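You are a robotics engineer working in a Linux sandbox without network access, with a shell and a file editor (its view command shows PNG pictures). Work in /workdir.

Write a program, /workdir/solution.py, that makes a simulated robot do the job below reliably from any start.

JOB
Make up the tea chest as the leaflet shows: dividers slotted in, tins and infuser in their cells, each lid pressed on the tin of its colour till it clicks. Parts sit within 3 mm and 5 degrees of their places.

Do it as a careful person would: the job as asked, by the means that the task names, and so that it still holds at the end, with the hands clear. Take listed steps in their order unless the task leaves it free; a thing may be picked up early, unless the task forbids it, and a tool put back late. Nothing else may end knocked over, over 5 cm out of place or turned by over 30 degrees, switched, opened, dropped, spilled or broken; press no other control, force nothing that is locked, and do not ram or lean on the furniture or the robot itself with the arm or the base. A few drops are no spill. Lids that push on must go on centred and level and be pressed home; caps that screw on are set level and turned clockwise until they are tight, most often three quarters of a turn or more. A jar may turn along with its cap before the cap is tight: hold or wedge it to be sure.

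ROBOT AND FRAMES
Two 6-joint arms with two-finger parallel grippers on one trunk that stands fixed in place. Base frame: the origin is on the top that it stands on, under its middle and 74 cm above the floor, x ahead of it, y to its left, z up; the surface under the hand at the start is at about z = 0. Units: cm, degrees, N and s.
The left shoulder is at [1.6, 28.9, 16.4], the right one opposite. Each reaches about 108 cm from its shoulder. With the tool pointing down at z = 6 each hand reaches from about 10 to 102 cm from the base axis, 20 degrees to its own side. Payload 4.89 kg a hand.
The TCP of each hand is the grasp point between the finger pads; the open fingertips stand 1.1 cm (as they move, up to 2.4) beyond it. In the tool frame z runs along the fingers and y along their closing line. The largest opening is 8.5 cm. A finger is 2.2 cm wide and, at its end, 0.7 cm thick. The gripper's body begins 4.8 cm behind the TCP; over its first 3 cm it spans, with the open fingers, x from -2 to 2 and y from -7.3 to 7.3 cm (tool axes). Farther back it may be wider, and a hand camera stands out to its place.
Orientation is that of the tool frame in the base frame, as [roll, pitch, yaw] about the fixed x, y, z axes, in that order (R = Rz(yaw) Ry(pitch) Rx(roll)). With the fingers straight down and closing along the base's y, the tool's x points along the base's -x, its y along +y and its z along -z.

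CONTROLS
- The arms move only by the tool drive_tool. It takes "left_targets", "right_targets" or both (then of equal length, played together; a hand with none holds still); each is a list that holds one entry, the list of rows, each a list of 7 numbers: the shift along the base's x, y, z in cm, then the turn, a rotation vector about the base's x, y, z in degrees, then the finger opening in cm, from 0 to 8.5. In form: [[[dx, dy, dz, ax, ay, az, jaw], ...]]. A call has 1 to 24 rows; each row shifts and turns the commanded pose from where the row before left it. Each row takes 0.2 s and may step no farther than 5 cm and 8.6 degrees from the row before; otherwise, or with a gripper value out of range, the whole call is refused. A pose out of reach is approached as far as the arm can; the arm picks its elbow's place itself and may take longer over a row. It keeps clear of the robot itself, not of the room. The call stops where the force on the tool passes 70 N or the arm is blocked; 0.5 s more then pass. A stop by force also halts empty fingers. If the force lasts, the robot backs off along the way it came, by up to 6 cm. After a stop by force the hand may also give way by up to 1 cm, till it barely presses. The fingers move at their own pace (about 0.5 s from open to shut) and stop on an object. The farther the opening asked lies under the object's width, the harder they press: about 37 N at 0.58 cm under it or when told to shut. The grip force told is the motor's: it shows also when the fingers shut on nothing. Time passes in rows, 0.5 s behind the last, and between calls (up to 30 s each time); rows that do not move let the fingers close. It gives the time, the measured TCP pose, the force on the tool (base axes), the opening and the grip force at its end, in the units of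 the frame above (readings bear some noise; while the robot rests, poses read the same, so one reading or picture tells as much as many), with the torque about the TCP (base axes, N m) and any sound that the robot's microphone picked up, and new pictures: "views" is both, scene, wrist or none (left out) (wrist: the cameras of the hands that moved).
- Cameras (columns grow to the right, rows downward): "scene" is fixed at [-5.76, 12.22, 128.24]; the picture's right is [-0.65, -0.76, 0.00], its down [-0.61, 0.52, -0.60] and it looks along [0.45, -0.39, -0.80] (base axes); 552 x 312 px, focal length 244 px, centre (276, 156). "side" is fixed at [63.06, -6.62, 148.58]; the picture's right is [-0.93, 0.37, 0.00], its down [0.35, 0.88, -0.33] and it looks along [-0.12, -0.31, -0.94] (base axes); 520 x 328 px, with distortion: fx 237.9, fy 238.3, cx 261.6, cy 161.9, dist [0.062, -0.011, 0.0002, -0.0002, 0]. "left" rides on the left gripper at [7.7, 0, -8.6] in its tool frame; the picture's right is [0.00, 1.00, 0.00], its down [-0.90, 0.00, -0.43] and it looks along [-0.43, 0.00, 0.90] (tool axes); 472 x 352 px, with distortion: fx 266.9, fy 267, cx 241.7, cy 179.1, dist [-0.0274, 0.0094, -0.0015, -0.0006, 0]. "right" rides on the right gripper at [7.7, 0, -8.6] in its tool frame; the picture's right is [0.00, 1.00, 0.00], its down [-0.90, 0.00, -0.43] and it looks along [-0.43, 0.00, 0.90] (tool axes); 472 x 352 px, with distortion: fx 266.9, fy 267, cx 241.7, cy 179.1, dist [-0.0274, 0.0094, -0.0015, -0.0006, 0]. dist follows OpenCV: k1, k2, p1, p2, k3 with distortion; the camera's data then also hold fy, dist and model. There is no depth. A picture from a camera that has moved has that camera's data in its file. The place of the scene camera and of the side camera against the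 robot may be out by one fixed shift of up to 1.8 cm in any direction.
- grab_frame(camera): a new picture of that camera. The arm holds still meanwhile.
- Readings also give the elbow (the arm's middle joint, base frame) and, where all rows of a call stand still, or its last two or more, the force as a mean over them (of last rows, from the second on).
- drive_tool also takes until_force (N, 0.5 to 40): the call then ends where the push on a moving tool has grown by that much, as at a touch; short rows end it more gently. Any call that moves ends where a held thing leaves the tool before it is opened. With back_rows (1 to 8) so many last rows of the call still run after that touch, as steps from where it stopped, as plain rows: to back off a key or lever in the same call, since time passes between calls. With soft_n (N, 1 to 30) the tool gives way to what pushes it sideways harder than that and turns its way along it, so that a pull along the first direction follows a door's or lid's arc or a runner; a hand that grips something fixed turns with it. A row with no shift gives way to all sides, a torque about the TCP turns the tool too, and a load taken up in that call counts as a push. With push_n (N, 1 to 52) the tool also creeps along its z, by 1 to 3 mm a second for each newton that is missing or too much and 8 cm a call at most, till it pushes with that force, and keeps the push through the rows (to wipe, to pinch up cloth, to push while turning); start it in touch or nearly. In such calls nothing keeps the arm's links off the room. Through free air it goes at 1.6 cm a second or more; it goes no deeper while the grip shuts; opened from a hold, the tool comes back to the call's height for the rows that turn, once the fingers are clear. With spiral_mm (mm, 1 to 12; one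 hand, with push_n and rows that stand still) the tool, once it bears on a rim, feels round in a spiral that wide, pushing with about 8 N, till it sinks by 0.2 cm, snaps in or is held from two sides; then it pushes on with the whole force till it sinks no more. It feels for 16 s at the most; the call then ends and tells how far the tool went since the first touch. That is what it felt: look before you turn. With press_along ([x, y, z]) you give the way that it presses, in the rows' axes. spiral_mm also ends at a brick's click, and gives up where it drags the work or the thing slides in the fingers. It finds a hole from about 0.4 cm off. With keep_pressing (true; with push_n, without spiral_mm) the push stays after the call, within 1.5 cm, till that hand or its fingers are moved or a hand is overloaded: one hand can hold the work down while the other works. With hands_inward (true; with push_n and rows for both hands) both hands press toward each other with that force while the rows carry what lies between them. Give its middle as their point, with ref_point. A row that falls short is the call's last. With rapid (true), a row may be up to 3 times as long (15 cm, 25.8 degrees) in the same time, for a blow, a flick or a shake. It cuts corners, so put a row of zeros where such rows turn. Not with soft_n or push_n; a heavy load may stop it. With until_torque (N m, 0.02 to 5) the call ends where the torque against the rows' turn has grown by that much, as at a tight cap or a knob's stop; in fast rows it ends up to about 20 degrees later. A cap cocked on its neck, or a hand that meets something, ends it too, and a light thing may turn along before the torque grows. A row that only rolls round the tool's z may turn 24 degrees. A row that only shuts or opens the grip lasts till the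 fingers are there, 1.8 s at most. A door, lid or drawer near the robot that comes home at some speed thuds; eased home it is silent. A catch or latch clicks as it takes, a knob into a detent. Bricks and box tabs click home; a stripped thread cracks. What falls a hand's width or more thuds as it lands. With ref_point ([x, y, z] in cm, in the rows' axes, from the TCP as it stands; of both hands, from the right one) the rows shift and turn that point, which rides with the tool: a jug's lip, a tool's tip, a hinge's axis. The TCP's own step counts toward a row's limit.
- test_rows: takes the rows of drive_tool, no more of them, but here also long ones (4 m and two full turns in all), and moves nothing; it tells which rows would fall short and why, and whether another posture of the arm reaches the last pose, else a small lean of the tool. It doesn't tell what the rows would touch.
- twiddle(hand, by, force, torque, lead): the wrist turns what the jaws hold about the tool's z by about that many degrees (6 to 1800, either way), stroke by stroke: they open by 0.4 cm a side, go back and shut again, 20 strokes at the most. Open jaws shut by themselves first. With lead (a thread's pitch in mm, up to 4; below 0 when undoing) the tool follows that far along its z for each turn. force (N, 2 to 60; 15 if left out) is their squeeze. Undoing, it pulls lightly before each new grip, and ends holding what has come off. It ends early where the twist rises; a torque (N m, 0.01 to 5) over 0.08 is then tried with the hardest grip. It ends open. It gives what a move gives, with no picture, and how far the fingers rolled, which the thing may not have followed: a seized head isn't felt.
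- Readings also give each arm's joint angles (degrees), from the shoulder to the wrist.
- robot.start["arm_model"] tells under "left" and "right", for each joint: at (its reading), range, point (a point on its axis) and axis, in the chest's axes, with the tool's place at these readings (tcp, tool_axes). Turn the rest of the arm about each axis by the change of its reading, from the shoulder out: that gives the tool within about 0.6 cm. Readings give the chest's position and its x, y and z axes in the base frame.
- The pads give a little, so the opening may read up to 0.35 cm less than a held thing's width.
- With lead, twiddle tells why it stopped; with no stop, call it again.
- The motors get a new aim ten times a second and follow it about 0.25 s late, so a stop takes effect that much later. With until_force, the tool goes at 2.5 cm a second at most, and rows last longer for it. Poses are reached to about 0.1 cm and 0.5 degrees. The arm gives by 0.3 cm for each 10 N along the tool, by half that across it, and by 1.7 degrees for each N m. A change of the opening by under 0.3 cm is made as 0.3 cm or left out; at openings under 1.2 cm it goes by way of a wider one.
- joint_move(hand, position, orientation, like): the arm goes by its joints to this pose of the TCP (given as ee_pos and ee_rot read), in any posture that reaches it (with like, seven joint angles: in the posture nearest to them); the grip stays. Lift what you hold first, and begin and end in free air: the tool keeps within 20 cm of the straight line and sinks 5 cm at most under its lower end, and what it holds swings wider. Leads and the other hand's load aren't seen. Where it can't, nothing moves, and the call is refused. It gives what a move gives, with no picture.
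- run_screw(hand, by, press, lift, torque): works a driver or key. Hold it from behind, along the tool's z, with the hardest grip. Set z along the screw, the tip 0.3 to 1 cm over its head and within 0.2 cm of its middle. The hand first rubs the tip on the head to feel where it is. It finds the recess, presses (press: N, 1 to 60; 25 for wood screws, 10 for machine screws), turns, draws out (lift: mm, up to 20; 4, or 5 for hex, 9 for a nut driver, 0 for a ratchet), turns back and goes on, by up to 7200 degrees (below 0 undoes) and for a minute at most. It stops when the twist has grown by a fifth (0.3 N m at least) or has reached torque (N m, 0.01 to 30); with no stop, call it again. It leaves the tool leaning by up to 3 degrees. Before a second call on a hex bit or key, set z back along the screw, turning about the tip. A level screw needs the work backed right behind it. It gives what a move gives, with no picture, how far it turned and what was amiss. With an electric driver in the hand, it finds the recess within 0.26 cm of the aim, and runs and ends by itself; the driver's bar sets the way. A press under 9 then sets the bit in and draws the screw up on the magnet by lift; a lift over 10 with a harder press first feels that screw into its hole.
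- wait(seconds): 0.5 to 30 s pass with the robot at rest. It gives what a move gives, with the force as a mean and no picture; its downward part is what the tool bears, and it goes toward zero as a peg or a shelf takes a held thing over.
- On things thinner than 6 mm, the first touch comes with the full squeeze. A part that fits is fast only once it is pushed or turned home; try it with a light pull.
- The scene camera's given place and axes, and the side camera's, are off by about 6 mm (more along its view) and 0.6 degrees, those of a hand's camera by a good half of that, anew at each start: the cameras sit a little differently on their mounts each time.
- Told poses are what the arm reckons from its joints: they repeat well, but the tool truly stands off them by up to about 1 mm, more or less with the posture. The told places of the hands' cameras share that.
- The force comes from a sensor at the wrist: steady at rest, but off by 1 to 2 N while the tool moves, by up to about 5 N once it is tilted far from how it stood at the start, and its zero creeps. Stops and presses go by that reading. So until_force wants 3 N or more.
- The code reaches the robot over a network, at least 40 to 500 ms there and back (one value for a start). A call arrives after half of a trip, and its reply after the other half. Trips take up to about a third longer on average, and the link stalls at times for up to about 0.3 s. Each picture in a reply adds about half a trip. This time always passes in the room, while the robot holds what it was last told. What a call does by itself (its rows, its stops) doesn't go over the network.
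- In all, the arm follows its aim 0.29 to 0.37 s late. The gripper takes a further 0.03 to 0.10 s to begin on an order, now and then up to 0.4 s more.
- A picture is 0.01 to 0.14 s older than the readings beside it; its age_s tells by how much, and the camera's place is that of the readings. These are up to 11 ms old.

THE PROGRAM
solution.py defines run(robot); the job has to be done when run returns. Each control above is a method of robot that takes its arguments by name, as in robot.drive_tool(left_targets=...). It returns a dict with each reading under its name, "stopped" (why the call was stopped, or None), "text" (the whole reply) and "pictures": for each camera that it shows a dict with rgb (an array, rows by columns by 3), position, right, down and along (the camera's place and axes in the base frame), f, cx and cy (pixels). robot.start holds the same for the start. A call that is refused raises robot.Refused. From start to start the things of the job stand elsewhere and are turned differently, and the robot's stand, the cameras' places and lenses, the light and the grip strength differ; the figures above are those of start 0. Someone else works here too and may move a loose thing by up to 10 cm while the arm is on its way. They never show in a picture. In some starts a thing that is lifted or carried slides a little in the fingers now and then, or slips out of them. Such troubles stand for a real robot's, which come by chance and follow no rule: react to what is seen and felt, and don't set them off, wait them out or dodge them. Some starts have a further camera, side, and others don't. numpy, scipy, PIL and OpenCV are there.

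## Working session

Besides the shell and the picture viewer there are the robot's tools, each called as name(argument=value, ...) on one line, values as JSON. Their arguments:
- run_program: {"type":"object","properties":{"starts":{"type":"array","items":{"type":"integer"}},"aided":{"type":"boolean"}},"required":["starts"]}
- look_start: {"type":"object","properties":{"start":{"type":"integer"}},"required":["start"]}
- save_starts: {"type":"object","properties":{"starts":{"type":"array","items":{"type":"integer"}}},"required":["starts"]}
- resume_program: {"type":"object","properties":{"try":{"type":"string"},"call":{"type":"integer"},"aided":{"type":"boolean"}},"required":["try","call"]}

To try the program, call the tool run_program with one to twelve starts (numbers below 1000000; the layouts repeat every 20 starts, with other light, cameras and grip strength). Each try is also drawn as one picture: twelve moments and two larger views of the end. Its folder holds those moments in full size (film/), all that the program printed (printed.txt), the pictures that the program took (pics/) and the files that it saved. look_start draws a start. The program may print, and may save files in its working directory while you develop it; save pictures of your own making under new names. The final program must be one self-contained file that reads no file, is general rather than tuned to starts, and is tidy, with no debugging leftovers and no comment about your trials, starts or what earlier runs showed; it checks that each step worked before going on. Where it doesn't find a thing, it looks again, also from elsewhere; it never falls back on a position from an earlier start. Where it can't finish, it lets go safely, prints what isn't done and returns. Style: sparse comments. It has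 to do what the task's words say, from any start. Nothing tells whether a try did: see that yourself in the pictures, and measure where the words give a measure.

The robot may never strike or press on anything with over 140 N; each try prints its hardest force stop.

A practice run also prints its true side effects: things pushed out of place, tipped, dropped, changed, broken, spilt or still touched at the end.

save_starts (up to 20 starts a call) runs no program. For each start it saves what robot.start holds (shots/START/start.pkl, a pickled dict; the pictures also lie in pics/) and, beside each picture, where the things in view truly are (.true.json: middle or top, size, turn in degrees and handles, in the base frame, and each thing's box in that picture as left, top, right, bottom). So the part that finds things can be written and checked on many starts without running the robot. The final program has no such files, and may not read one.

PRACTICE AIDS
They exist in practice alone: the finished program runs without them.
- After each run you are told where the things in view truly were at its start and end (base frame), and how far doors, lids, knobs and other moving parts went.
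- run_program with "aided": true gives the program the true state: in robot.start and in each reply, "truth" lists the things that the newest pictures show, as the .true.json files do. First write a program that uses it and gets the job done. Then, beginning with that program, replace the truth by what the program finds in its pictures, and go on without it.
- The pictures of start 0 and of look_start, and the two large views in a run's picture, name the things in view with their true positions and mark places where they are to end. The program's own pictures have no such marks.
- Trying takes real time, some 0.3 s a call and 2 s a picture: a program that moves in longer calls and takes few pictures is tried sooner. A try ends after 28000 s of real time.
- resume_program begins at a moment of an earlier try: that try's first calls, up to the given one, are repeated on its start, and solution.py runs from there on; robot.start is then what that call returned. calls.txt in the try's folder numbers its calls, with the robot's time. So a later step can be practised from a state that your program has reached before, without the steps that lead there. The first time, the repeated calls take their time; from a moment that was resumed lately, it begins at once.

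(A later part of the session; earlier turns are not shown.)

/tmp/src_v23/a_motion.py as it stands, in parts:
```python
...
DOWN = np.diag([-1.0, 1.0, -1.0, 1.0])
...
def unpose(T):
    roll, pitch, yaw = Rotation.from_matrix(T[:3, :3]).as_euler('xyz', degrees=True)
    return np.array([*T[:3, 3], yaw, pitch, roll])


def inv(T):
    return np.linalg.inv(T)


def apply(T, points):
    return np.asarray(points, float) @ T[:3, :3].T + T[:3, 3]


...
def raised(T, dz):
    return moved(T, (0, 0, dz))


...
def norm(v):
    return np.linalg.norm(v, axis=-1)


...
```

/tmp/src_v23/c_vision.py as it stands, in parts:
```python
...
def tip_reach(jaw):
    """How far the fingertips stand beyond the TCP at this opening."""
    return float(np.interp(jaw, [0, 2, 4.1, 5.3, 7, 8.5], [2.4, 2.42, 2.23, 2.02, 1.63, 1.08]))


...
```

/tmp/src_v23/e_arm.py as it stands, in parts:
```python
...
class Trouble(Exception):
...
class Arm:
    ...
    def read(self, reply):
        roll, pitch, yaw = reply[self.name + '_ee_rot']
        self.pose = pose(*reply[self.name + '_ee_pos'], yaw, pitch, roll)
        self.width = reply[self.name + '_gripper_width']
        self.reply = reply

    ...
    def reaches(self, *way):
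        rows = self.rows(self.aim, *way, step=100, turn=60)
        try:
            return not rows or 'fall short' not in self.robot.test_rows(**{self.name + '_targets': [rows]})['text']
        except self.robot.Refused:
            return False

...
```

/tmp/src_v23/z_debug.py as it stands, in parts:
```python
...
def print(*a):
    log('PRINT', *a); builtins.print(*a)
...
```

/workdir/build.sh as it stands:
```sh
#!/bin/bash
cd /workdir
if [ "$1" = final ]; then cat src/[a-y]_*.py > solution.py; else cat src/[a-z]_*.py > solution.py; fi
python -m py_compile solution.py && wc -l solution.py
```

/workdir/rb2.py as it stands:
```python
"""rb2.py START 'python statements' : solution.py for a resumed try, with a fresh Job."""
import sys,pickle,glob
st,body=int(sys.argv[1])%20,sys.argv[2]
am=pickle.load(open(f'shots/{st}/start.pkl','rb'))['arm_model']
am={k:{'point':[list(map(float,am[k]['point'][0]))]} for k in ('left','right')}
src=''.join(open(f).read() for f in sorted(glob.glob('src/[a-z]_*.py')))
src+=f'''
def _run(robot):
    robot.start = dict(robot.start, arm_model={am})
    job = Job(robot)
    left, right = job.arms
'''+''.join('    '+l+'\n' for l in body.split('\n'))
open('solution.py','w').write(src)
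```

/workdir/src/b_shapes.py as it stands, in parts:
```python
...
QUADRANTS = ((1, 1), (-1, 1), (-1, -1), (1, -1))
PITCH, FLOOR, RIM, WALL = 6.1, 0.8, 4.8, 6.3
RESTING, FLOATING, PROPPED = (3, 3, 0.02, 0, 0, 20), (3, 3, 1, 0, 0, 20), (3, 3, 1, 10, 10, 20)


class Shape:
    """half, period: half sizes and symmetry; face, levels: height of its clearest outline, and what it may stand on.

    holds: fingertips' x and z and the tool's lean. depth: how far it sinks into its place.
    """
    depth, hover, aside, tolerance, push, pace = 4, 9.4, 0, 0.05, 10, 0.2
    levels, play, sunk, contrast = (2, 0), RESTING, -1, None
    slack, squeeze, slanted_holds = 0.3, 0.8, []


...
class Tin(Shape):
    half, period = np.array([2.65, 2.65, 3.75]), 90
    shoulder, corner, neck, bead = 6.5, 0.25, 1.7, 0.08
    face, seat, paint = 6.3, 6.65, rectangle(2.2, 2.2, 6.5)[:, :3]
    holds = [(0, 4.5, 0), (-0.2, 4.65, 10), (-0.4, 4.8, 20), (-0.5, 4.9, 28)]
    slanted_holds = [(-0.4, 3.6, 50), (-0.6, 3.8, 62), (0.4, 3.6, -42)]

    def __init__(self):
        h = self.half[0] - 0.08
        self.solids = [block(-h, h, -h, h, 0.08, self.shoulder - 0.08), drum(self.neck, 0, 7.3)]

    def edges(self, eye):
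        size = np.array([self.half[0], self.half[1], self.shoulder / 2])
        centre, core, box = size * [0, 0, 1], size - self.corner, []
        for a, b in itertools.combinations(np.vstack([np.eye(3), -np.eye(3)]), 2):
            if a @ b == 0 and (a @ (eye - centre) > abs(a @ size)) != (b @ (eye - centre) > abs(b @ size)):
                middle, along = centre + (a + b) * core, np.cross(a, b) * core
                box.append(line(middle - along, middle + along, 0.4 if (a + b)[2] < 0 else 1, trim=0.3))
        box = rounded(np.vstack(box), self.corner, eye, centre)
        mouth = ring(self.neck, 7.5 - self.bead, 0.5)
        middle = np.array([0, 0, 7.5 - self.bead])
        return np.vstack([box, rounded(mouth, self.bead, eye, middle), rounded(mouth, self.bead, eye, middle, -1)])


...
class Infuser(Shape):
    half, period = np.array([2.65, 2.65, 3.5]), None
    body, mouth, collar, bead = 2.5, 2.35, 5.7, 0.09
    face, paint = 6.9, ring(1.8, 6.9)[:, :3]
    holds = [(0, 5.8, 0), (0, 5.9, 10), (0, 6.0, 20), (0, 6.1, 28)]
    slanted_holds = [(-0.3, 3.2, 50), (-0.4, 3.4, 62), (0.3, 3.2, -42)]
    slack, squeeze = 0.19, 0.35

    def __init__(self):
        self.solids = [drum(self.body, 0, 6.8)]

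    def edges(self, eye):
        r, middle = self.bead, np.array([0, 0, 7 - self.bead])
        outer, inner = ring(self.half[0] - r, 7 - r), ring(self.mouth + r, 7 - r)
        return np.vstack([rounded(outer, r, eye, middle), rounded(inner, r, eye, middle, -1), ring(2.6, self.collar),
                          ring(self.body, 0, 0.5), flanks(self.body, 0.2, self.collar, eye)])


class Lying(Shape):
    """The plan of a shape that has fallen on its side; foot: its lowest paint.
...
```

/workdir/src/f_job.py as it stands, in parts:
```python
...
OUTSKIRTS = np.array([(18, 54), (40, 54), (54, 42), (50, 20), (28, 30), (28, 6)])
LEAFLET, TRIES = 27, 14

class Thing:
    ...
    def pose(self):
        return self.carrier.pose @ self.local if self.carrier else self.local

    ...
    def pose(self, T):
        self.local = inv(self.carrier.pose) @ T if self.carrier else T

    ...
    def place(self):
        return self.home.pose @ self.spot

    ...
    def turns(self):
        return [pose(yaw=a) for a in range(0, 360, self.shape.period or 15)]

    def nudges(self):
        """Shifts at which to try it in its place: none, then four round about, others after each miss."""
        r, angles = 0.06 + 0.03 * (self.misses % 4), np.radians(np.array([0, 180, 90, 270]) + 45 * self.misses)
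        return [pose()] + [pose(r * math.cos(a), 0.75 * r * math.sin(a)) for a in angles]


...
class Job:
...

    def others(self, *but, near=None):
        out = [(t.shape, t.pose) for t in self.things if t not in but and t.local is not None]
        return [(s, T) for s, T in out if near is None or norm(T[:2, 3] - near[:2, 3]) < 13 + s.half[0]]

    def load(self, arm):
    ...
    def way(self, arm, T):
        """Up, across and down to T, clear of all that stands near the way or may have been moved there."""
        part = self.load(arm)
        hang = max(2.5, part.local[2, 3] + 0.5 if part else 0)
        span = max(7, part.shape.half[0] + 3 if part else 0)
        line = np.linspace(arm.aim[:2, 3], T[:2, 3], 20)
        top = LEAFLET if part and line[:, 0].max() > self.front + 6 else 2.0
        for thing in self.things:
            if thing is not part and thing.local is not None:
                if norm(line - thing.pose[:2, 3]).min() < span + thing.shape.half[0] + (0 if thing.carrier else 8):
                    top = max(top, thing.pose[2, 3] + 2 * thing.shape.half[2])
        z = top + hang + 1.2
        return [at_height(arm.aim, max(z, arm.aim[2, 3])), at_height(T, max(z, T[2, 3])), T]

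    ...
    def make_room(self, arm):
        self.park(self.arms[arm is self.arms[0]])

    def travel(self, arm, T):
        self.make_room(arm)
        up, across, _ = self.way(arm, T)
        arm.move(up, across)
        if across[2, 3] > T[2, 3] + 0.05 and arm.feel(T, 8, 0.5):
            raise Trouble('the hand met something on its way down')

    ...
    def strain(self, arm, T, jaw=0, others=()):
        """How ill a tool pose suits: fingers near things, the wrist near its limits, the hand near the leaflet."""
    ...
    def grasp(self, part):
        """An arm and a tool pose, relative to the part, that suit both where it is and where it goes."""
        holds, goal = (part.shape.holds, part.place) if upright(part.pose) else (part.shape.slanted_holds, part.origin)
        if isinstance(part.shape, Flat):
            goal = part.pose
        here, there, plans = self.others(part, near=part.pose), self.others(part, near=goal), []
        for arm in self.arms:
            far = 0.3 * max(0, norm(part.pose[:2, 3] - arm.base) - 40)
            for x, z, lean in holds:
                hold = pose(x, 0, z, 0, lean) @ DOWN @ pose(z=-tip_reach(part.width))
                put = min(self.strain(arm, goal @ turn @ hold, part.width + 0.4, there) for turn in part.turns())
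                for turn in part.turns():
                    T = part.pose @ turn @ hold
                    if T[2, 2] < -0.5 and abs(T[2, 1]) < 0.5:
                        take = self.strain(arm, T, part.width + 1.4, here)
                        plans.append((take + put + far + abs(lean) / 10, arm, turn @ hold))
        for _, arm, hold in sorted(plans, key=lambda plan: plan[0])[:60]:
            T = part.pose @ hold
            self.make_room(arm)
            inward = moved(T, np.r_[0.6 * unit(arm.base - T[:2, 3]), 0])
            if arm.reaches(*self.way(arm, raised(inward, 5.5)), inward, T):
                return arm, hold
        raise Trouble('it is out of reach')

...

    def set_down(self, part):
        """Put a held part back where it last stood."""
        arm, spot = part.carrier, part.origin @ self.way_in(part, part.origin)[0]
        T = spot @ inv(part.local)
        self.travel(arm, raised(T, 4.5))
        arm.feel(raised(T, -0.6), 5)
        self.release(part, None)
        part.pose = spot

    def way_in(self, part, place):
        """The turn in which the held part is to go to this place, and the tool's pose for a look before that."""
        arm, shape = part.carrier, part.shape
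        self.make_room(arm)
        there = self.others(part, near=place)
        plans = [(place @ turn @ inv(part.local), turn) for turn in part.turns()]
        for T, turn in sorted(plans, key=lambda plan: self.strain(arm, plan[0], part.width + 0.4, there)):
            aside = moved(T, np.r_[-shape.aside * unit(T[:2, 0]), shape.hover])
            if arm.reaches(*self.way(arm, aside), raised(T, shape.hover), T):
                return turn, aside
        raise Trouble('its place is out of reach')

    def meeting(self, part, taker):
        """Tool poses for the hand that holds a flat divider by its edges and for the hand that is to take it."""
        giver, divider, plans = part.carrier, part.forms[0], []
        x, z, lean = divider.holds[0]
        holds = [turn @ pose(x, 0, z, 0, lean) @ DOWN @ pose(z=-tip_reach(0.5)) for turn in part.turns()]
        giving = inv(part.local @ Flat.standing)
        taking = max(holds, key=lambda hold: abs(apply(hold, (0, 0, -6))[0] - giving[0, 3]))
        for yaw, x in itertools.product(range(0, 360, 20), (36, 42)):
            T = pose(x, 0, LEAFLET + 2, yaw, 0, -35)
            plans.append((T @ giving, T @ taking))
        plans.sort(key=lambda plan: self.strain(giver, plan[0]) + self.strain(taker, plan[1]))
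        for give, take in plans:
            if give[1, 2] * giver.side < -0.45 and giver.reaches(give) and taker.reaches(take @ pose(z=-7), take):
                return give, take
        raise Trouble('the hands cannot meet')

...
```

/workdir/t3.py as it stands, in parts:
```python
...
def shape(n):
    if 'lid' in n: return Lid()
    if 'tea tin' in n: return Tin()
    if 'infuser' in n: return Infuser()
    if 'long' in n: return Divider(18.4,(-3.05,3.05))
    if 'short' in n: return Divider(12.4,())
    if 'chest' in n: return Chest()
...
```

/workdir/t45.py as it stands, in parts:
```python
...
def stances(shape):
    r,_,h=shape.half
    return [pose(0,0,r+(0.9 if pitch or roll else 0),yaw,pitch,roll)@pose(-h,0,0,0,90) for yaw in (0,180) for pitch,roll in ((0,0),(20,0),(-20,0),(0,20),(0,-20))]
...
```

View /workdir/runs/045_start94/film.png

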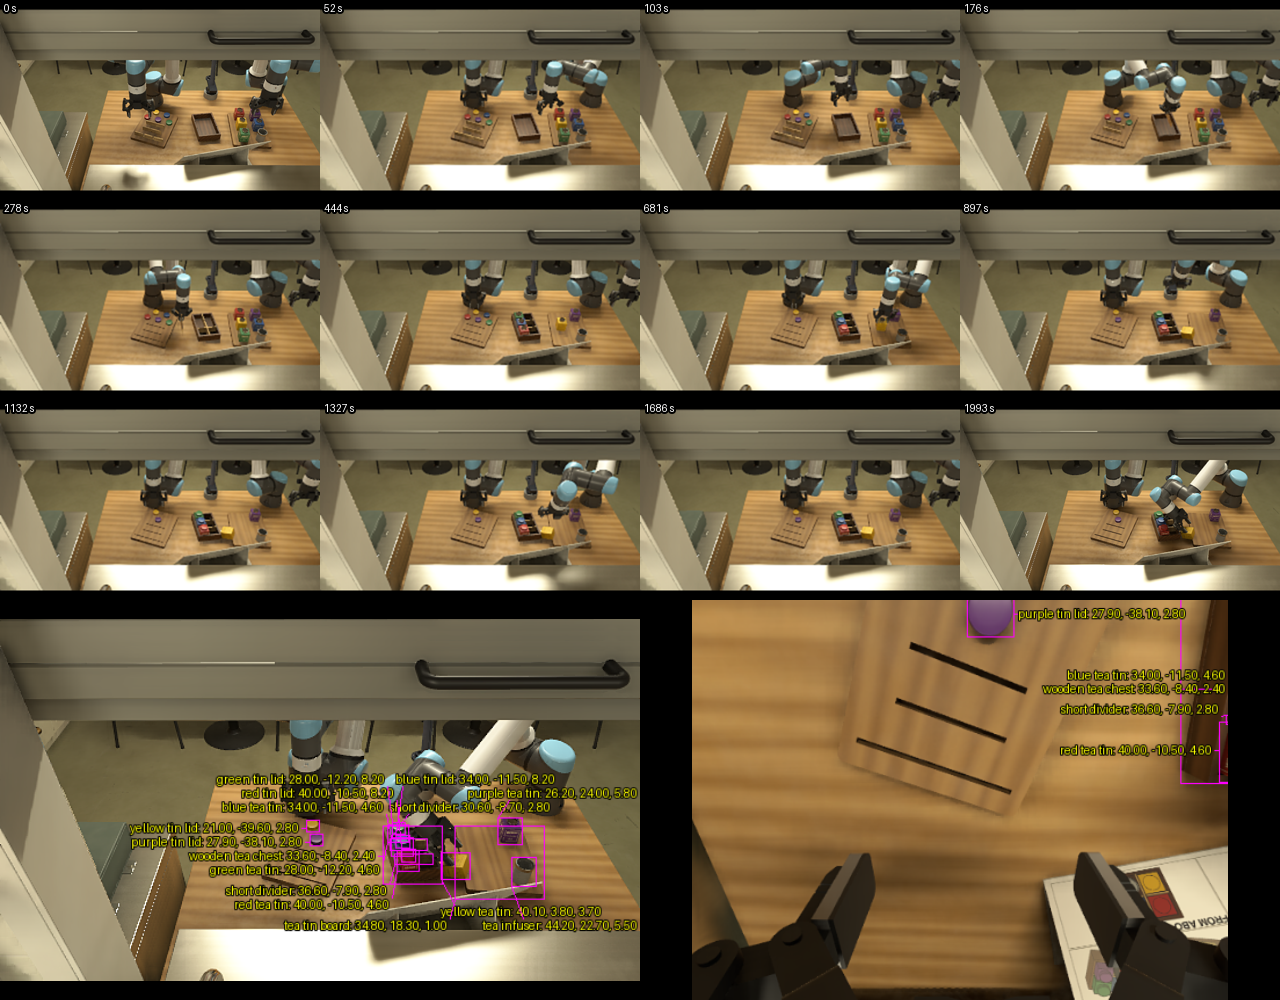

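```bash
cd /workdir && python - <<'E'
p='src/b_shapes.py'; s=open(p).read()
s=s.replace("slanted_holds = [(-0.4, 3.6, 50), (-0.6, 3.8, 62), (0.4, 3.6, -42)]","slanted_holds = [(-0.4, 3.6, 50), (-0.6, 3.8, 62), (0.4, 3.6, -42), (-0.4, 3.4, CROSSWISE), (0.4, 3.4, -CROSSWISE)]")
s=s.replace("slanted_holds = [(-0.3, 3.2, 50), (-0.4, 3.4, 62), (0.3, 3.2, -42)]","slanted_holds = [(-0.3, 3.2, 50), (-0.4, 3.4, 62), (0.3, 3.2, -42), (-0.4, 3.2, CROSSWISE), (0.4, 3.2, -CROSSWISE)]")
s=s.replace("PITCH, FLOOR, RIM, WALL = 6.1, 0.8, 4.8, 6.3\n","PITCH, FLOOR, RIM, WALL = 6.1, 0.8, 4.8, 6.3\nCROSSWISE = 80\n")
s=s.replace("""    holds: fingertips' x and z and the tool's lean. depth: how far it sinks into its place.
""","""    holds, slanted_holds: fingertips' x and z and the tool's lean, for when it stands and when it has fallen.
    depth: how far it sinks into its place.
""")
open(p,'w').write(s)
p='src/f_job.py'; s=open(p).read()
s=s.replace('''    def nudges(self):''','''    def hold(self, x, z, lean):
        return pose(x, 0, z, 0, lean) @ DOWN @ pose(z=-tip_reach(self.width))

    def nudges(self):''')
s=s.replace('''    def others(self, *but, near=None):
        out = [(t.shape, t.pose) for t in self.things if t not in but and t.local is not None]
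        return [(s, T) for s, T in out if near is None or norm(T[:2, 3] - near[:2, 3]) < 13 + s.half[0]]
''','''    def others(self, *but, near=None, within=13):
        out = [(t.shape, t.pose) for t in self.things if t not in but and t.local is not None]
        return [(s, T) for s, T in out if near is None or norm(T[:2, 3] - near[:2, 3]) < within + s.half[0]]
''')
old=s[s.index("        here, there, plans = self.others(part, near=part.pose)"):s.index("                for turn in part.turns():\n                    T = part.pose @ turn @ hold")]
new='''        here, there = (self.others(part, near=T, within=HAND) for T in (part.pose, goal))
        plans = []
        for arm in self.arms:
            far = 0.3 * max(0, norm(part.pose[:2, 3] - arm.base) - 40)
            for x, z, lean in holds:
                hold = part.hold(x, z, lean)
                puts = (self.strain(arm, goal @ turn @ hold, part.width + 0.4, there) for turn in part.turns())
                put = 15 if abs(lean) == CROSSWISE else min(puts)
'''
s=s.replace(old,new)
s=s.replace("LEAFLET, TRIES = 27, 14","LEAFLET, HAND, TRIES = 27, 21, 14")
old=s[s.index("    def set_down(self, part):"):s.index("        T = spot @ inv(part.local)\n        self.travel(arm, raised(T, 4.5))")]
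new='''    def bed(self, part):
        """A pose on its side, where it last stood, that leaves a hand the room to stand the part up."""
        arm, there = part.carrier, self.others(part, near=part.origin, within=HAND)
        sides = [Lying(part.shape).stances[0] @ turn for turn in part.turns()]
        held, slanted = inv(part.local), part.hold(*part.shape.slanted_holds[1])
        now, then = (min(sides, key=lambda side: (side @ hold)[2, 2]) for hold in (held, slanted))

        def cost(T):
            return sum(self.strain(arm, T @ tool, part.width + 1.4, there) for tool in (now @ held, then @ slanted))

        self.make_room(arm)
        for T in sorted((part.origin @ pose(yaw=a) for a in range(0, 360, 30)), key=cost):
            if arm.reaches(*self.way(arm, T @ now @ held)):
                return T @ now
        raise Trouble('there is no room to lay it down')

    def set_down(self, part):
        """Put a held part back where it last stood: upright, unless it is held crosswise."""
        arm, crosswise = part.carrier, part.shape.slanted_holds and abs(part.local[2, 2]) < 0.3
        spot = self.bed(part) if crosswise else part.origin @ self.way_in(part, part.origin)[0]
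'''
s=s.replace(old,new)
s=s.replace("        there = self.others(part, near=place)\n","        there = self.others(part, near=place, within=HAND)\n")
s=s.replace('''        x, z, lean = divider.holds[0]
        holds = [turn @ pose(x, 0, z, 0, lean) @ DOWN @ pose(z=-tip_reach(0.5)) for turn in part.turns()]
''','''        x, z, lean = divider.holds[0]
        holds = [turn @ pose(x, 0, z, 0, lean) @ DOWN @ pose(z=-tip_reach(0.5)) for turn in part.turns()]
''')
open(p,'w').write(s)
E
cat > t48.py <<'E'
from dev import *
import time
class R:
    Refused=KeyError
    start=dict(arm_model={'left': {'point': [[6.0, 42.0, 0.0]]}, 'right': {'point': [[6.0, -42.0, 0.0]]}})
    for s,y in (('left',40),('right',-40)): start.update({s+'_ee_rot':[-180,0,-180],s+'_ee_pos':[40,y,26],s+'_gripper_width':8.5})
job=Job(R); left,right=job.arms
Arm.reaches=lambda s,*w: True; Job.make_room=lambda s,a: None
exec(open('body94.txt').read().split('todo[0].pose')[0])
p=todo[0]
p.pose=pose(40.19,3.78,3.68,-119,19,7)@pose(-3.75,0,0,0,90)
def show(n,T): print(n,unpose(T@DOWN).round(1))
t=time.process_time(); arm,hold=job.grasp(p); show(arm.name,p.pose@hold); print(unpose(hold@DOWN).round(1),job.strain(arm,p.pose@hold,6.7,job.others(p)),time.process_time()-t)
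p.carrier=arm; p.local=inv(hold)
turn = pose(yaw=unpose(hold @ DOWN)[3]); x, _, z, _, pitch, _ = unpose(DOWN @ p.local @ turn); L=DOWN @ pose(x, 0, z, 0, pitch) @ inv(turn); print('same',np.abs(L-p.local).max(),p.local[2,2])
B=job.bed(p); show('lay',B@hold); print(apply(B,(0,0,3.75)),B[:3,2],job.strain(arm,B@hold,6.7,job.others(p)))
p.carrier=None; p.pose=B
arm,hold=job.grasp(p); show(arm.name,p.pose@hold); print(unpose(hold@DOWN).round(1),job.strain(arm,p.pose@hold,6.7,job.others(p)))
p.carrier=arm; p.local=inv(hold); turn,_=job.way_in(p,p.origin); show('stand',p.origin@turn@hold); print(job.strain(arm,p.origin@turn@hold,5.7,job.others(p)))
p.carrier=None; p.pose=p.origin
for q in todo:
    if q.home.carrier is None and q.home is not job.chest: q.home.carrier,q.home.local=job.chest,q.home.spot
    for HAND in (13,21):
        t=time.process_time(); arm,hold=job.grasp(q); print(q.name,HAND,arm.name,unpose(hold@DOWN).round(1),'%.1fs'%(time.process_time()-t))
E
python t48.py
```

```text
left [  39.8    3.4    5.2 -117.6   28.9    7.6]
[ -1.6   0.    3.8   0.  -80.    0. ] 0.3450779167897858 0.08506512299999991
same 2.220446049250313e-16 -0.17364817766693044
lay [  34.5   13.3    6.2 -124.1   10.    -0. ]
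[34.54  13.288  4.657] [-0.56  -0.829  0.   ] 0.588592065684766
left [  33.8   12.2    5.6 -124.1   48.     0. ]
[ -1.    0.    5.1   0.  -42.    0. ] 0.36000914661297406
stand [ 33.6  13.4   7.1  -4.1 -42.    0. ]
0.09230421118720823
yellow tin 13 left [  0.    0.    6.5 -90.    0.    0. ] 0.2s
yellow tin 21 left [  0.    0.    6.5 -90.    0.    0. ] 0.2s
purple tin 13 left [  0.    0.    6.5 -90.    0.    0. ] 0.1s
purple tin 21 left [  0.    0.    6.5 -90.    0.    0. ] 0.1s
yellow lid 13 right [  0.7  -0.4   2.7 -30.   18.    0. ] 1.0s
yellow lid 21 right [  0.7  -0.4   2.7 -30.   18.    0. ] 1.0s
purple lid 13 right [  0.    0.    2.6 -30.    0.    0. ] 1.2s
purple lid 21 right [  0.    0.    2.6 -30.    0.    0. ] 1.2s
infuser 13 left [  0.    0.    7.8 -15.    0.    0. ] 0.7s
infuser 21 left [  0.    0.    7.8 -15.    0.    0. ] 0.7s
```

```bash
cd /workdir && python - <<'E'
p='src/f_job.py'; s=open(p).read()
s=s.replace("        hang = max(2.5, part.local[2, 3] + 0.5 if part else 0)\n","        hang = max(2.5, part.local[2, 3] + (0.5 if part.local[2, 2] < -0.8 else 3.5) if part else 0)\n")
open(p,'w').write(s)
s=open('body94.txt').read().replace("TRIES)","4)")
open('body94.txt','w').write(s)
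E
awk 'length>120 {print FILENAME": "FNR}' src/[a-y]_*.py; python t48.py | head -3; python rb2.py 94 "$(cat body94.txt)" && python -m py_compile solution.py
```

```text
left [  39.8    3.4    5.2 -117.6   28.9    7.6]
[ -1.6   0.    3.8   0.  -80.    0. ] 0.3450779167897858 0.07730417
same 2.220446049250313e-16 -0.17364817766693044
```

resume_program(try="044_start94", call=329)

```text
start 94: the program ran to its end; ended at 990 s after 122 calls; force stops 0; side effects: none; picture: runs/046_start94/film.png
truly, at the start (base frame, cm): wooden tea chest middle [33.6, -8.4, 2.4], turned -172.0 degrees; long divider middle [43.2, -43.6, 2.8], turned -110.0 degrees; short divider middle [32.8, -39.8, 2.8], turned -110.0 degrees; short divider middle [38.0, -41.7, 2.8], turned -110.0 degrees; red tea tin middle [25.5, 14.0, 5.8], turned -94.0 degrees; blue tea tin middle [35.2, 23.3, 5.8], turned -94.0 degrees; green tea tin middle [43.4, 12.7, 5.8], turned -94.0 degrees; yellow tea tin middle [34.5, 13.3, 5.8], turned -94.0 degrees; purple tea tin middle [26.2, 24.0, 5.8], turned -94.0 degrees; tea infuser middle [44.2, 22.6, 5.5], turned -94.0 degrees; red tin lid middle [25.4, -45.1, 2.8], turned -110.0 degrees; blue tin lid middle [23.6, -32.4, 2.8], turned -110.0 degrees; green tin lid middle [30.5, -31.0, 2.8], turned -110.0 degrees; yellow tin lid middle [21.0, -39.6, 2.8], turned -110.0 degrees; purple tin lid middle [27.9, -38.1, 2.8], turned -110.0 degrees; tea chest leaflet middle [65.7, -6.5, 13.3], turned -78.0 degrees
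truly, at the end (base frame, cm): wooden tea chest middle [33.6, -8.4, 2.4], turned -172.0 degrees; long divider middle [33.6, -8.3, 2.8], turned 8.0 degrees; short divider middle [36.6, -7.9, 2.8], turned 97.0 degrees; short divider middle [30.6, -8.7, 2.8], turned 97.0 degrees; red tea tin middle [40.0, -10.5, 4.6], turned -172.0 degrees; blue tea tin middle [34.0, -11.4, 4.6], turned -82.0 degrees; green tea tin middle [28.0, -12.2, 4.6], turned -82.0 degrees; yellow tea tin middle [39.2, -4.5, 4.6], turned -82.0 degrees; purple tea tin middle [26.2, 24.0, 5.8], turned -94.0 degrees; tea infuser middle [44.2, 22.7, 5.5], turned -94.0 degrees; red tin lid middle [40.0, -10.5, 8.2], turned -73.0 degrees; blue tin lid middle [34.0, -11.4, 8.2], turned -106.0 degrees; green tin lid middle [28.0, -12.2, 8.2], turned -72.0 degrees; yellow tin lid middle [21.0, -39.6, 2.8], turned -110.0 degrees; purple tin lid middle [27.9, -38.1, 2.8], turned -110.0 degrees; divider board middle [32.8, -39.8, 1.0], turned -110.0 degrees
yellow tin: it has fallen over and must be stood up first
yellow tin: it has fallen over and must be stood up first
yellow tin: stopped in row 5 (left hand): the held thing left the tool; the commanded pose is now the measured one
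```

```bash
cd /workdir; ./build.sh final; cp solution.py /tmp/final_v24.py; rm -rf /tmp/src_v24; cp -r src /tmp/src_v24; grep -v "^    fit" runs/046_start94/log.txt | grep -v "test \|view" | cut -c1-200 | sed -n 18,120p
```

```text
1254 solution.py
RECOGNISE yellow tin   
PICK yellow tin
  #28 t775 l 24 [ -9.79   3.38 -10.92]  -> [  40.2     3.12   15.96 -121.2    28.2    -8.9 ] w 7.89 g 0.2 F [-0.5, 0.5, -0.3] M [-0.04, -0.07, -0.03]  
  #29 t776 l 1 [0. 0. 0.]  -> [  40.21    3.12   15.96 -121.2    28.2    -8.9 ] w 7.89 g 0.2 F [-0.6, 0.6, -0.2] M [-0.05, -0.09, -0.03]  
  #30 t779 l 11 [-0.07  0.08 -5.36] {'until_force': 8} -> [  40.14    3.29   10.54 -121.2    28.2    -8.9 ] w 7.89 g 0.0 F [-0.7, 0.8, -0.4] M [-0.08, -0.09, -0.04]  
  #32 t783 l 5 [-0.07 -0.03 -0.5 ]  -> [  40.04    3.28   10.1  -121.2    28.2    -8.9 ] w 6.75 g 0.0 F [-0.5, 0.5, -0.6] M [-0.01, -0.06, -0.01]  
  #33 t786 l 10 [-0.01 -0.05 -4.99] {'until_force': 6} -> [  40.06    3.17    5.11 -120.7    28.2    -8.9 ] w 6.75 g 0.0 F [-0.5, 0.9, 0.3] M [-0.14, -0.07, -0.02]  
  #34 t788 l 3 [0. 0. 0.]  -> [  40.04    3.14    5.12 -120.6    28.2    -8.7 ] w 5.28 g 40.0 F [-1.1, 1.9, 3.0] M [-0.17, -0.1, -0.04]  
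    APPARENT yellow tin held [-0.    0.   -0.18  0.75]
  #36 t791 l 4 [0.  0.  1.6] {'until_force': 14} -> [  40.03    3.18    6.65 -120.6    28.2    -8.9 ] w 5.28 g 40.9 F [-0.6, 0.5, -1.9] M [-0.03, -0.08, -0.05]  
PRINT yellow tin: it has fallen over and must be stood up first
RECOVER yellow tin
  #37 t792 l 3 [0. 0. 0.]  -> [  40.03    3.17    6.64 -120.6    28.2    -8.9 ] w 5.28 g 40.5 F [-0.3, 0.5, -1.9] M [-0.02, -0.05, -0.03]  
  #38 t794 l 6 [0. 0. 6.]  -> [  40.05    3.16   12.66 -120.6    28.2    -8.9 ] w 5.28 g 39.9 F [-0.6, 0.6, -1.8] M [-0.02, -0.07, -0.05]  
SET_DOWN yellow tin
  #40 t798 l 14 [-5.54 10.08  3.78]  -> [  34.5    13.17   16.42 -124.     10.     -0.2 ] w 5.28 g 40.4 F [0.2, -0.4, -1.4] M [0.05, 0.04, 0.02]  
  #41 t801 l 12 [-0.    0.06 -5.66] {'until_force': 8} -> [  34.51   13.33   10.79 -124.     10.     -0.3 ] w 5.28 g 40.4 F [-0.4, -0.2, -0.8] M [0.04, -0.02, 0.01]  
  #42 t806 l 21 [ 0.   0.  -5.1] {'until_force': 5} -> [  34.55   13.38    6.22 -124.     10.     -0.2 ] w 5.28 g 40.1 F [-0.5, 0.5, 0.4] M [-0.07, -0.13, -0.03] stopped in row 21 (left hand): the for
  #43 t808 l 3 [0. 0. 0.]  -> [  34.48   13.35    6.2  -124.     10.     -0.2 ] w 5.67 g 0.2 F [0.0, 0.5, 0.3] M [-0.07, 0.03, -0.01]  
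  #44 t810 l 6 [0. 0. 6.]  -> [  34.47   13.37   12.28 -124.     10.     -0.2 ] w 5.67 g 0.1 F [-0.2, -0.4, 0.1] M [0.06, -0.01, 0.0]  
PICK yellow tin
  #46 t814 l 15 [-0.71 -1.2   3.6 ]  -> [  33.79   12.1    15.83 -124.     48.      0.2 ] w 7.8 g 0.2 F [-0.5, 0.7, -1.1] M [0.0, -0.07, -0.07]  
  #47 t817 l 10 [-0.    0.05 -4.73] {'until_force': 8} -> [  33.81   12.13   11.16 -124.     48.      0.2 ] w 7.8 g 0.1 F [0.1, 0.5, -0.2] M [-0.05, 0.02, 0.0]  
  #49 t820 l 5 [ 0.03  0.09 -0.5 ]  -> [  33.82   12.22   10.61 -124.1    48.      0.2 ] w 6.69 g 0.1 F [-0.1, 0.8, -0.3] M [-0.09, 0.01, -0.04]  
  #50 t823 l 11 [-0.    0.03 -5.  ] {'until_force': 6} -> [  33.83   12.24    5.67 -124.     48.      0.2 ] w 6.69 g 0.0 F [0.1, 0.6, -0.3] M [-0.06, 0.01, -0.02]  
  #51 t825 l 3 [0. 0. 0.]  -> [  33.83   12.22    5.68 -124.1    48.      0.1 ] w 5.28 g 39.9 F [0.0, 1.0, -0.2] M [-0.08, 0.03, -0.06]  
    APPARENT yellow tin held [ 0.05  0.   -0.    0.64]
  #53 t828 l 4 [0.  0.  1.6] {'until_force': 14} -> [  33.84   12.21    7.26 -124.1    48.      0.1 ] w 5.28 g 39.6 F [0.4, 0.5, -1.8] M [-0.03, 0.02, 0.01]  
PRINT yellow tin: it has fallen over and must be stood up first
RECOVER yellow tin
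  #54 t830 l 3 [0. 0. 0.]  -> [  33.84   12.22    7.27 -124.1    48.      0.1 ] w 5.28 g 39.9 F [0.0, 0.8, -1.8] M [-0.06, -0.03, -0.04]  
  #55 t832 l 6 [0. 0. 6.]  -> [  33.81   12.26   13.26 -124.1    48.      0.1 ] w 5.28 g 39.7 F [-0.2, 1.0, -1.7] M [-0.07, -0.03, -0.09]  
SET_DOWN yellow tin
  #57 t837 l 24 [-0.16  0.58  5.45]  -> [ 33.63  12.81  18.69 -60.8    0.3   -0.  ] w 5.28 g 39.6 F [-0.6, 0.1, -1.2] M [-0.03, -0.08, -0.01]  
  #58 t842 l 18 [-0.14  0.51  0.  ]  -> [ 33.44  13.25  18.73  -3.9  -41.9    0.1 ] w 5.28 g 40.0 F [0.7, -0.5, -0.3] M [-0.02, 0.18, 0.04]  
  #59 t846 l 15 [ 0.05  0.07 -7.09] {'until_force': 8} -> [ 33.47  13.24  11.67  -4.   -41.9    0.1 ] w 5.28 g 40.7 F [0.7, -0.2, 0.6] M [-0.04, 0.28, 0.03]  
  #60 t850 l 21 [ 0.   0.  -5.1] {'until_force': 5} -> [ 33.49  13.2    7.33  -3.8  -42.    -0.1 ] w 5.28 g 39.9 F [0.8, -0.7, 1.2] M [-0.02, 0.16, 0.09] stopped in row 21 (left hand): the force on th
  #61 t852 l 3 [0. 0. 0.]  -> [ 33.49  13.2    7.32  -3.8  -42.    -0.1 ] w 5.67 g 0.0 F [0.5, -0.8, 0.8] M [0.03, 0.16, 0.09]  
  #62 t854 l 6 [0. 0. 6.]  -> [ 33.5   13.23  13.28  -3.8  -42.    -0.1 ] w 5.73 g 0.0 F [0.0, -0.7, 0.2] M [0.01, 0.05, 0.06]  
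PICK yellow tin
  #64 t857 l 11 [1.04 0.07 0.73]  -> [34.45 13.31 14.06 -4.1   0.1   0.2 ] w 7.8 g 0.0 F [-0.2, 0.0, 0.1] M [-0.01, -0.01, 0.02]  
  #66 t861 l 5 [ 0.03 -0.15 -0.52]  -> [34.47 13.2  13.49 -4.1   0.1   0.2 ] w 6.69 g 0.0 F [-0.5, -0.2, 0.5] M [0.02, -0.07, 0.01]  
  #67 t864 l 10 [ 0.02 -0.04 -4.97] {'until_force': 6} -> [34.54 13.19  8.52 -4.1   0.1   0.2 ] w 6.69 g 0.0 F [0.0, 0.1, 0.4] M [-0.01, 0.02, 0.01]  
  #68 t865 l 3 [0. 0. 0.]  -> [34.54 13.19  8.54 -4.2   0.   -0.3 ] w 5.31 g 40.6 F [0.2, 0.1, 0.5] M [-0.02, 0.03, 0.01]  
    APPARENT yellow tin held [-0.01 -0.   -0.02  0.66]
  #70 t868 l 4 [0.  0.  1.6] {'until_force': 14} -> [34.52 13.19 10.14 -4.2   0.   -0.3 ] w 5.31 g 39.9 F [-0.4, 0.0, -1.0] M [-0.01, -0.05, 0.0]  
PUT yellow tin
  #72 t870 l 23 [  4.64 -17.87   7.6 ]  -> [34.49 13.21 16.08 -4.1  -0.2   0.1 ] w 4.53 g 0.0 F [0.2, -0.5, 0.1] M [0.06, 0.04, -0.01] stopped in row 5 (left hand): the held thing left the tool; the c
PRINT yellow tin: stopped in row 5 (left hand): the held thing left the tool; the commanded pose is now the measured one
RECOVER yellow tin
  #73 t872 l 3 [0. 0. 0.]  -> [34.49 13.21 16.08 -4.2  -0.1   0.1 ] w 4.53 g 0.0 F [0.0, -0.5, -0.1] M [0.08, 0.02, -0.01]  
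  #75 t875 l 12 [-1.55 16.79 16.86]  -> [33.   30.02 32.88  0.2  24.9  -0.  ] w 8.52 g 0.1 F [-0.4, 0.1, 0.1] M [0.04, -0.05, 0.02]  
  #78 t879 l 11 [  4.96 -18.01   0.04]  -> [37.94 12.04 32.92  0.2  25.    0.1 ] w 8.52 g 0.0 F [-0.4, 0.8, 0.1] M [-0.04, -0.06, 0.06]  
  #81 t884 l 11 [ -5.   -18.03   0.01]  -> [32.94 -5.98 32.9   0.2  24.9   0.  ] w 8.52 g 0.2 F [0.3, 0.6, 0.2] M [-0.02, 0.03, 0.05]  
  #83 t890 l 20 [ 7.06 45.99 -6.91]  -> [40.06 40.   25.97  0.    0.3   0.2 ] w 8.52 g 0.1 F [-0.1, -0.3, 0.3] M [0.03, -0.01, 0.01]  
  #85 t892 r 8 [-7.03  1.97  6.94]  -> [ 32.93 -37.98  32.93   0.    25.    -0.3 ] w 8.52 g 0.1 F [0.7, -0.8, -2.7] M [0.08, 0.25, -0.02]  
  #88 t897 r 11 [ 5.01 17.99  0.  ]  -> [ 38.   -20.02  33.01   0.    25.    -0.3 ] w 8.52 g 0.0 F [-0.3, -1.0, -1.8] M [0.11, 0.07, -0.03]  
  #91 t901 r 11 [-5.04 18.01 -0.05]  -> [32.91 -1.94 32.95  0.2  25.   -0.1 ] w 8.52 g 0.0 F [0.2, -1.2, -1.9] M [0.12, 0.14, -0.04]  
RECOGNISE yellow tin   
RECOGNISE purple tin   
RECOGNISE infuser   
RECOGNISE yellow lid   
RECOGNISE purple lid   
FIND yellow tin
  #93 t929 r 18 [  7.08 -38.04  -6.95]  -> [ 39.96 -40.04  26.01   0.1   -0.1    0.  ] w 8.52 g 0.0 F [0.7, -0.1, -0.8] M [0.03, 0.09, 0.01]  
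  #95 t932 l 12 [ -2.11 -21.     0.96]  -> [38.01 19.05 26.93 -0.4  25.   -0.2 ] w 8.52 g 0.0 F [0.1, 0.7, -0.1] M [-0.05, 0.04, 0.05]  
  #98 t936 l 9 [  4.95 -14.04   0.  ]  -> [42.93  5.03 26.86  0.1  25.    0.1 ] w 8.52 g 0.1 F [-0.1, 1.2, 0.7] M [-0.11, -0.05, 0.08]  
RECOGNISE yellow tin   
PICK yellow tin
  #101 t943 l 10 [ -8.01   6.97 -12.86]  -> [34.98 11.98 14.06 -8.8  -0.1  -0.1 ] w 7.83 g 0.2 F [0.2, -0.6, 0.7] M [0.11, 0.04, 0.0]  
  #103 t946 l 5 [-0.01  0.02 -0.52]  -> [34.97 12.06 13.56 -8.8   0.   -0.1 ] w 6.72 g 0.0 F [-0.2, -0.7, 0.6] M [0.11, -0.01, 0.01]  
  #104 t949 l 11 [-0.01 -0.04 -5.02] {'until_force': 6} -> [34.94 12.04  8.47 -8.8   0.   -0.1 ] w 6.72 g 0.0 F [0.1, 0.0, 0.4] M [-0.01, 0.04, 0.02]  
  #105 t952 l 3 [0. 0. 0.]  -> [34.93 12.04  8.48 -8.8  -0.1  -0.1 ] w 5.28 g 39.3 F [-0.1, -0.4, 0.4] M [0.09, 0.02, 0.02]  
    APPARENT yellow tin held [ 0.01  0.01 -0.07  0.67]
  #107 t954 l 4 [0.  0.  1.6] {'until_force': 14} -> [34.93 12.02 10.04 -8.8  -0.1  -0.1 ] w 5.28 g 40.3 F [0.3, 0.0, -0.9] M [0.01, 0.07, -0.01]  
PUT yellow tin
  #109 t960 l 22 [  4.19 -16.66   7.54]  -> [ 39.13  -4.58  17.58 -82.6   -0.2   -0.2 ] w 5.28 g 40.4 F [-0.2, 0.6, -0.5] M [-0.09, -0.01, 0.0]  
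  #110 t961 l 2 [ 0.01 -0.05 -1.  ] {'until_force': 8} -> [ 39.12  -4.6   16.59 -82.5   -0.2   -0.2 ] w 5.28 g 40.1 F [0.1, -0.4, -0.4] M [0.07, 0.06, 0.0]  
    APPARENT yellow tin held [-0.    0.01 -0.12  0.64]
  #112 t964 l 5 [0.02 0.14 0.  ]  -> [ 39.16  -4.51  16.67 -82.5   -0.2   -0.2 ] w 5.28 g 40.2 F [0.1, -0.1, -0.2] M [0.02, 0.03, 0.01]  
  #113 t967 l 9 [ 0.   -0.01 -4.24] {'until_force': 5} -> [ 39.14  -4.51  12.41 -82.    -0.2    0.3 ] w 5.28 g 40.4 F [-0.3, -0.3, -0.9] M [0.03, -0.03, 0.03]  
  #114 t969 l 6 [ 0.    0.   -0.85]  -> [ 39.17  -4.54  11.52 -82.2   -0.2    0.2 ] w 5.28 g 40.1 F [0.0, 0.1, 0.3] M [-0.01, 0.03, 0.01]  
    settled in 1 miss [[-0.03, 0.031, 0.053], [-0.028, 0.022, 0.034]] [ 0.07  0.21 -0.1 ]
  #115 t971 l 8 [ 0.   0.  -0.9] {'until_force': 4} -> [ 39.15  -4.52  10.67 -82.2   -0.2    0.2 ] w 5.28 g 40.0 F [-0.1, 0.0, -0.3] M [0.0, 0.02, 0.02]  
  #116 t976 l 20 [ 0.    0.   -3.96] {'until_force': 10} -> [ 39.22  -4.54   7.3  -82.3   -0.1   -0.1 ] w 5.28 g 39.8 F [0.1, 0.0, 1.3] M [0.01, 0.04, 0.01] stopped in row 20 (left hand): the force on
  #117 t978 l 3 [0. 0. 0.]  -> [ 39.17  -4.55   7.27 -82.3   -0.1   -0.1 ] w 5.73 g 0.0 F [0.0, -0.2, 0.5] M [0.02, 0.01, 0.01]  
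  #118 t980 l 6 [0. 0. 6.]  -> [ 39.1   -4.51  13.29 -82.3   -0.1   -0.1 ] w 5.73 g 0.1 F [0.4, 0.0, -0.2] M [0.02, 0.07, -0.02]  
    APPARENT yellow tin CHECK [-0.05  0.05 -0.17  0.71]
LEAVE
  #120 t983 l 3 [0. 0. 0.]  -> [ 39.17  -4.51  13.29 -82.3   -0.1    0.2 ] w 8.31 g 0.0 F [0.0, -0.2, 0.1] M [0.03, 0.03, 0.01]  
  #121 t985 l 6 [0. 0. 6.]  -> [ 39.14  -4.49  19.28 -82.3   -0.1    0.2 ] w 8.31 g 0.0 F [-0.3, -0.3, -0.1] M [0.04, -0.02, 0.0]  
  #122 t990 l 20 [ 0.86 44.5   6.72]  -> [40.06 40.05 26.09  0.1   0.1   0.3 ] w 8.31 g 0.1 F [0.0, -0.2, -0.2] M [0.01, 0.02, 0.01]  
CPU 51.202079502
```

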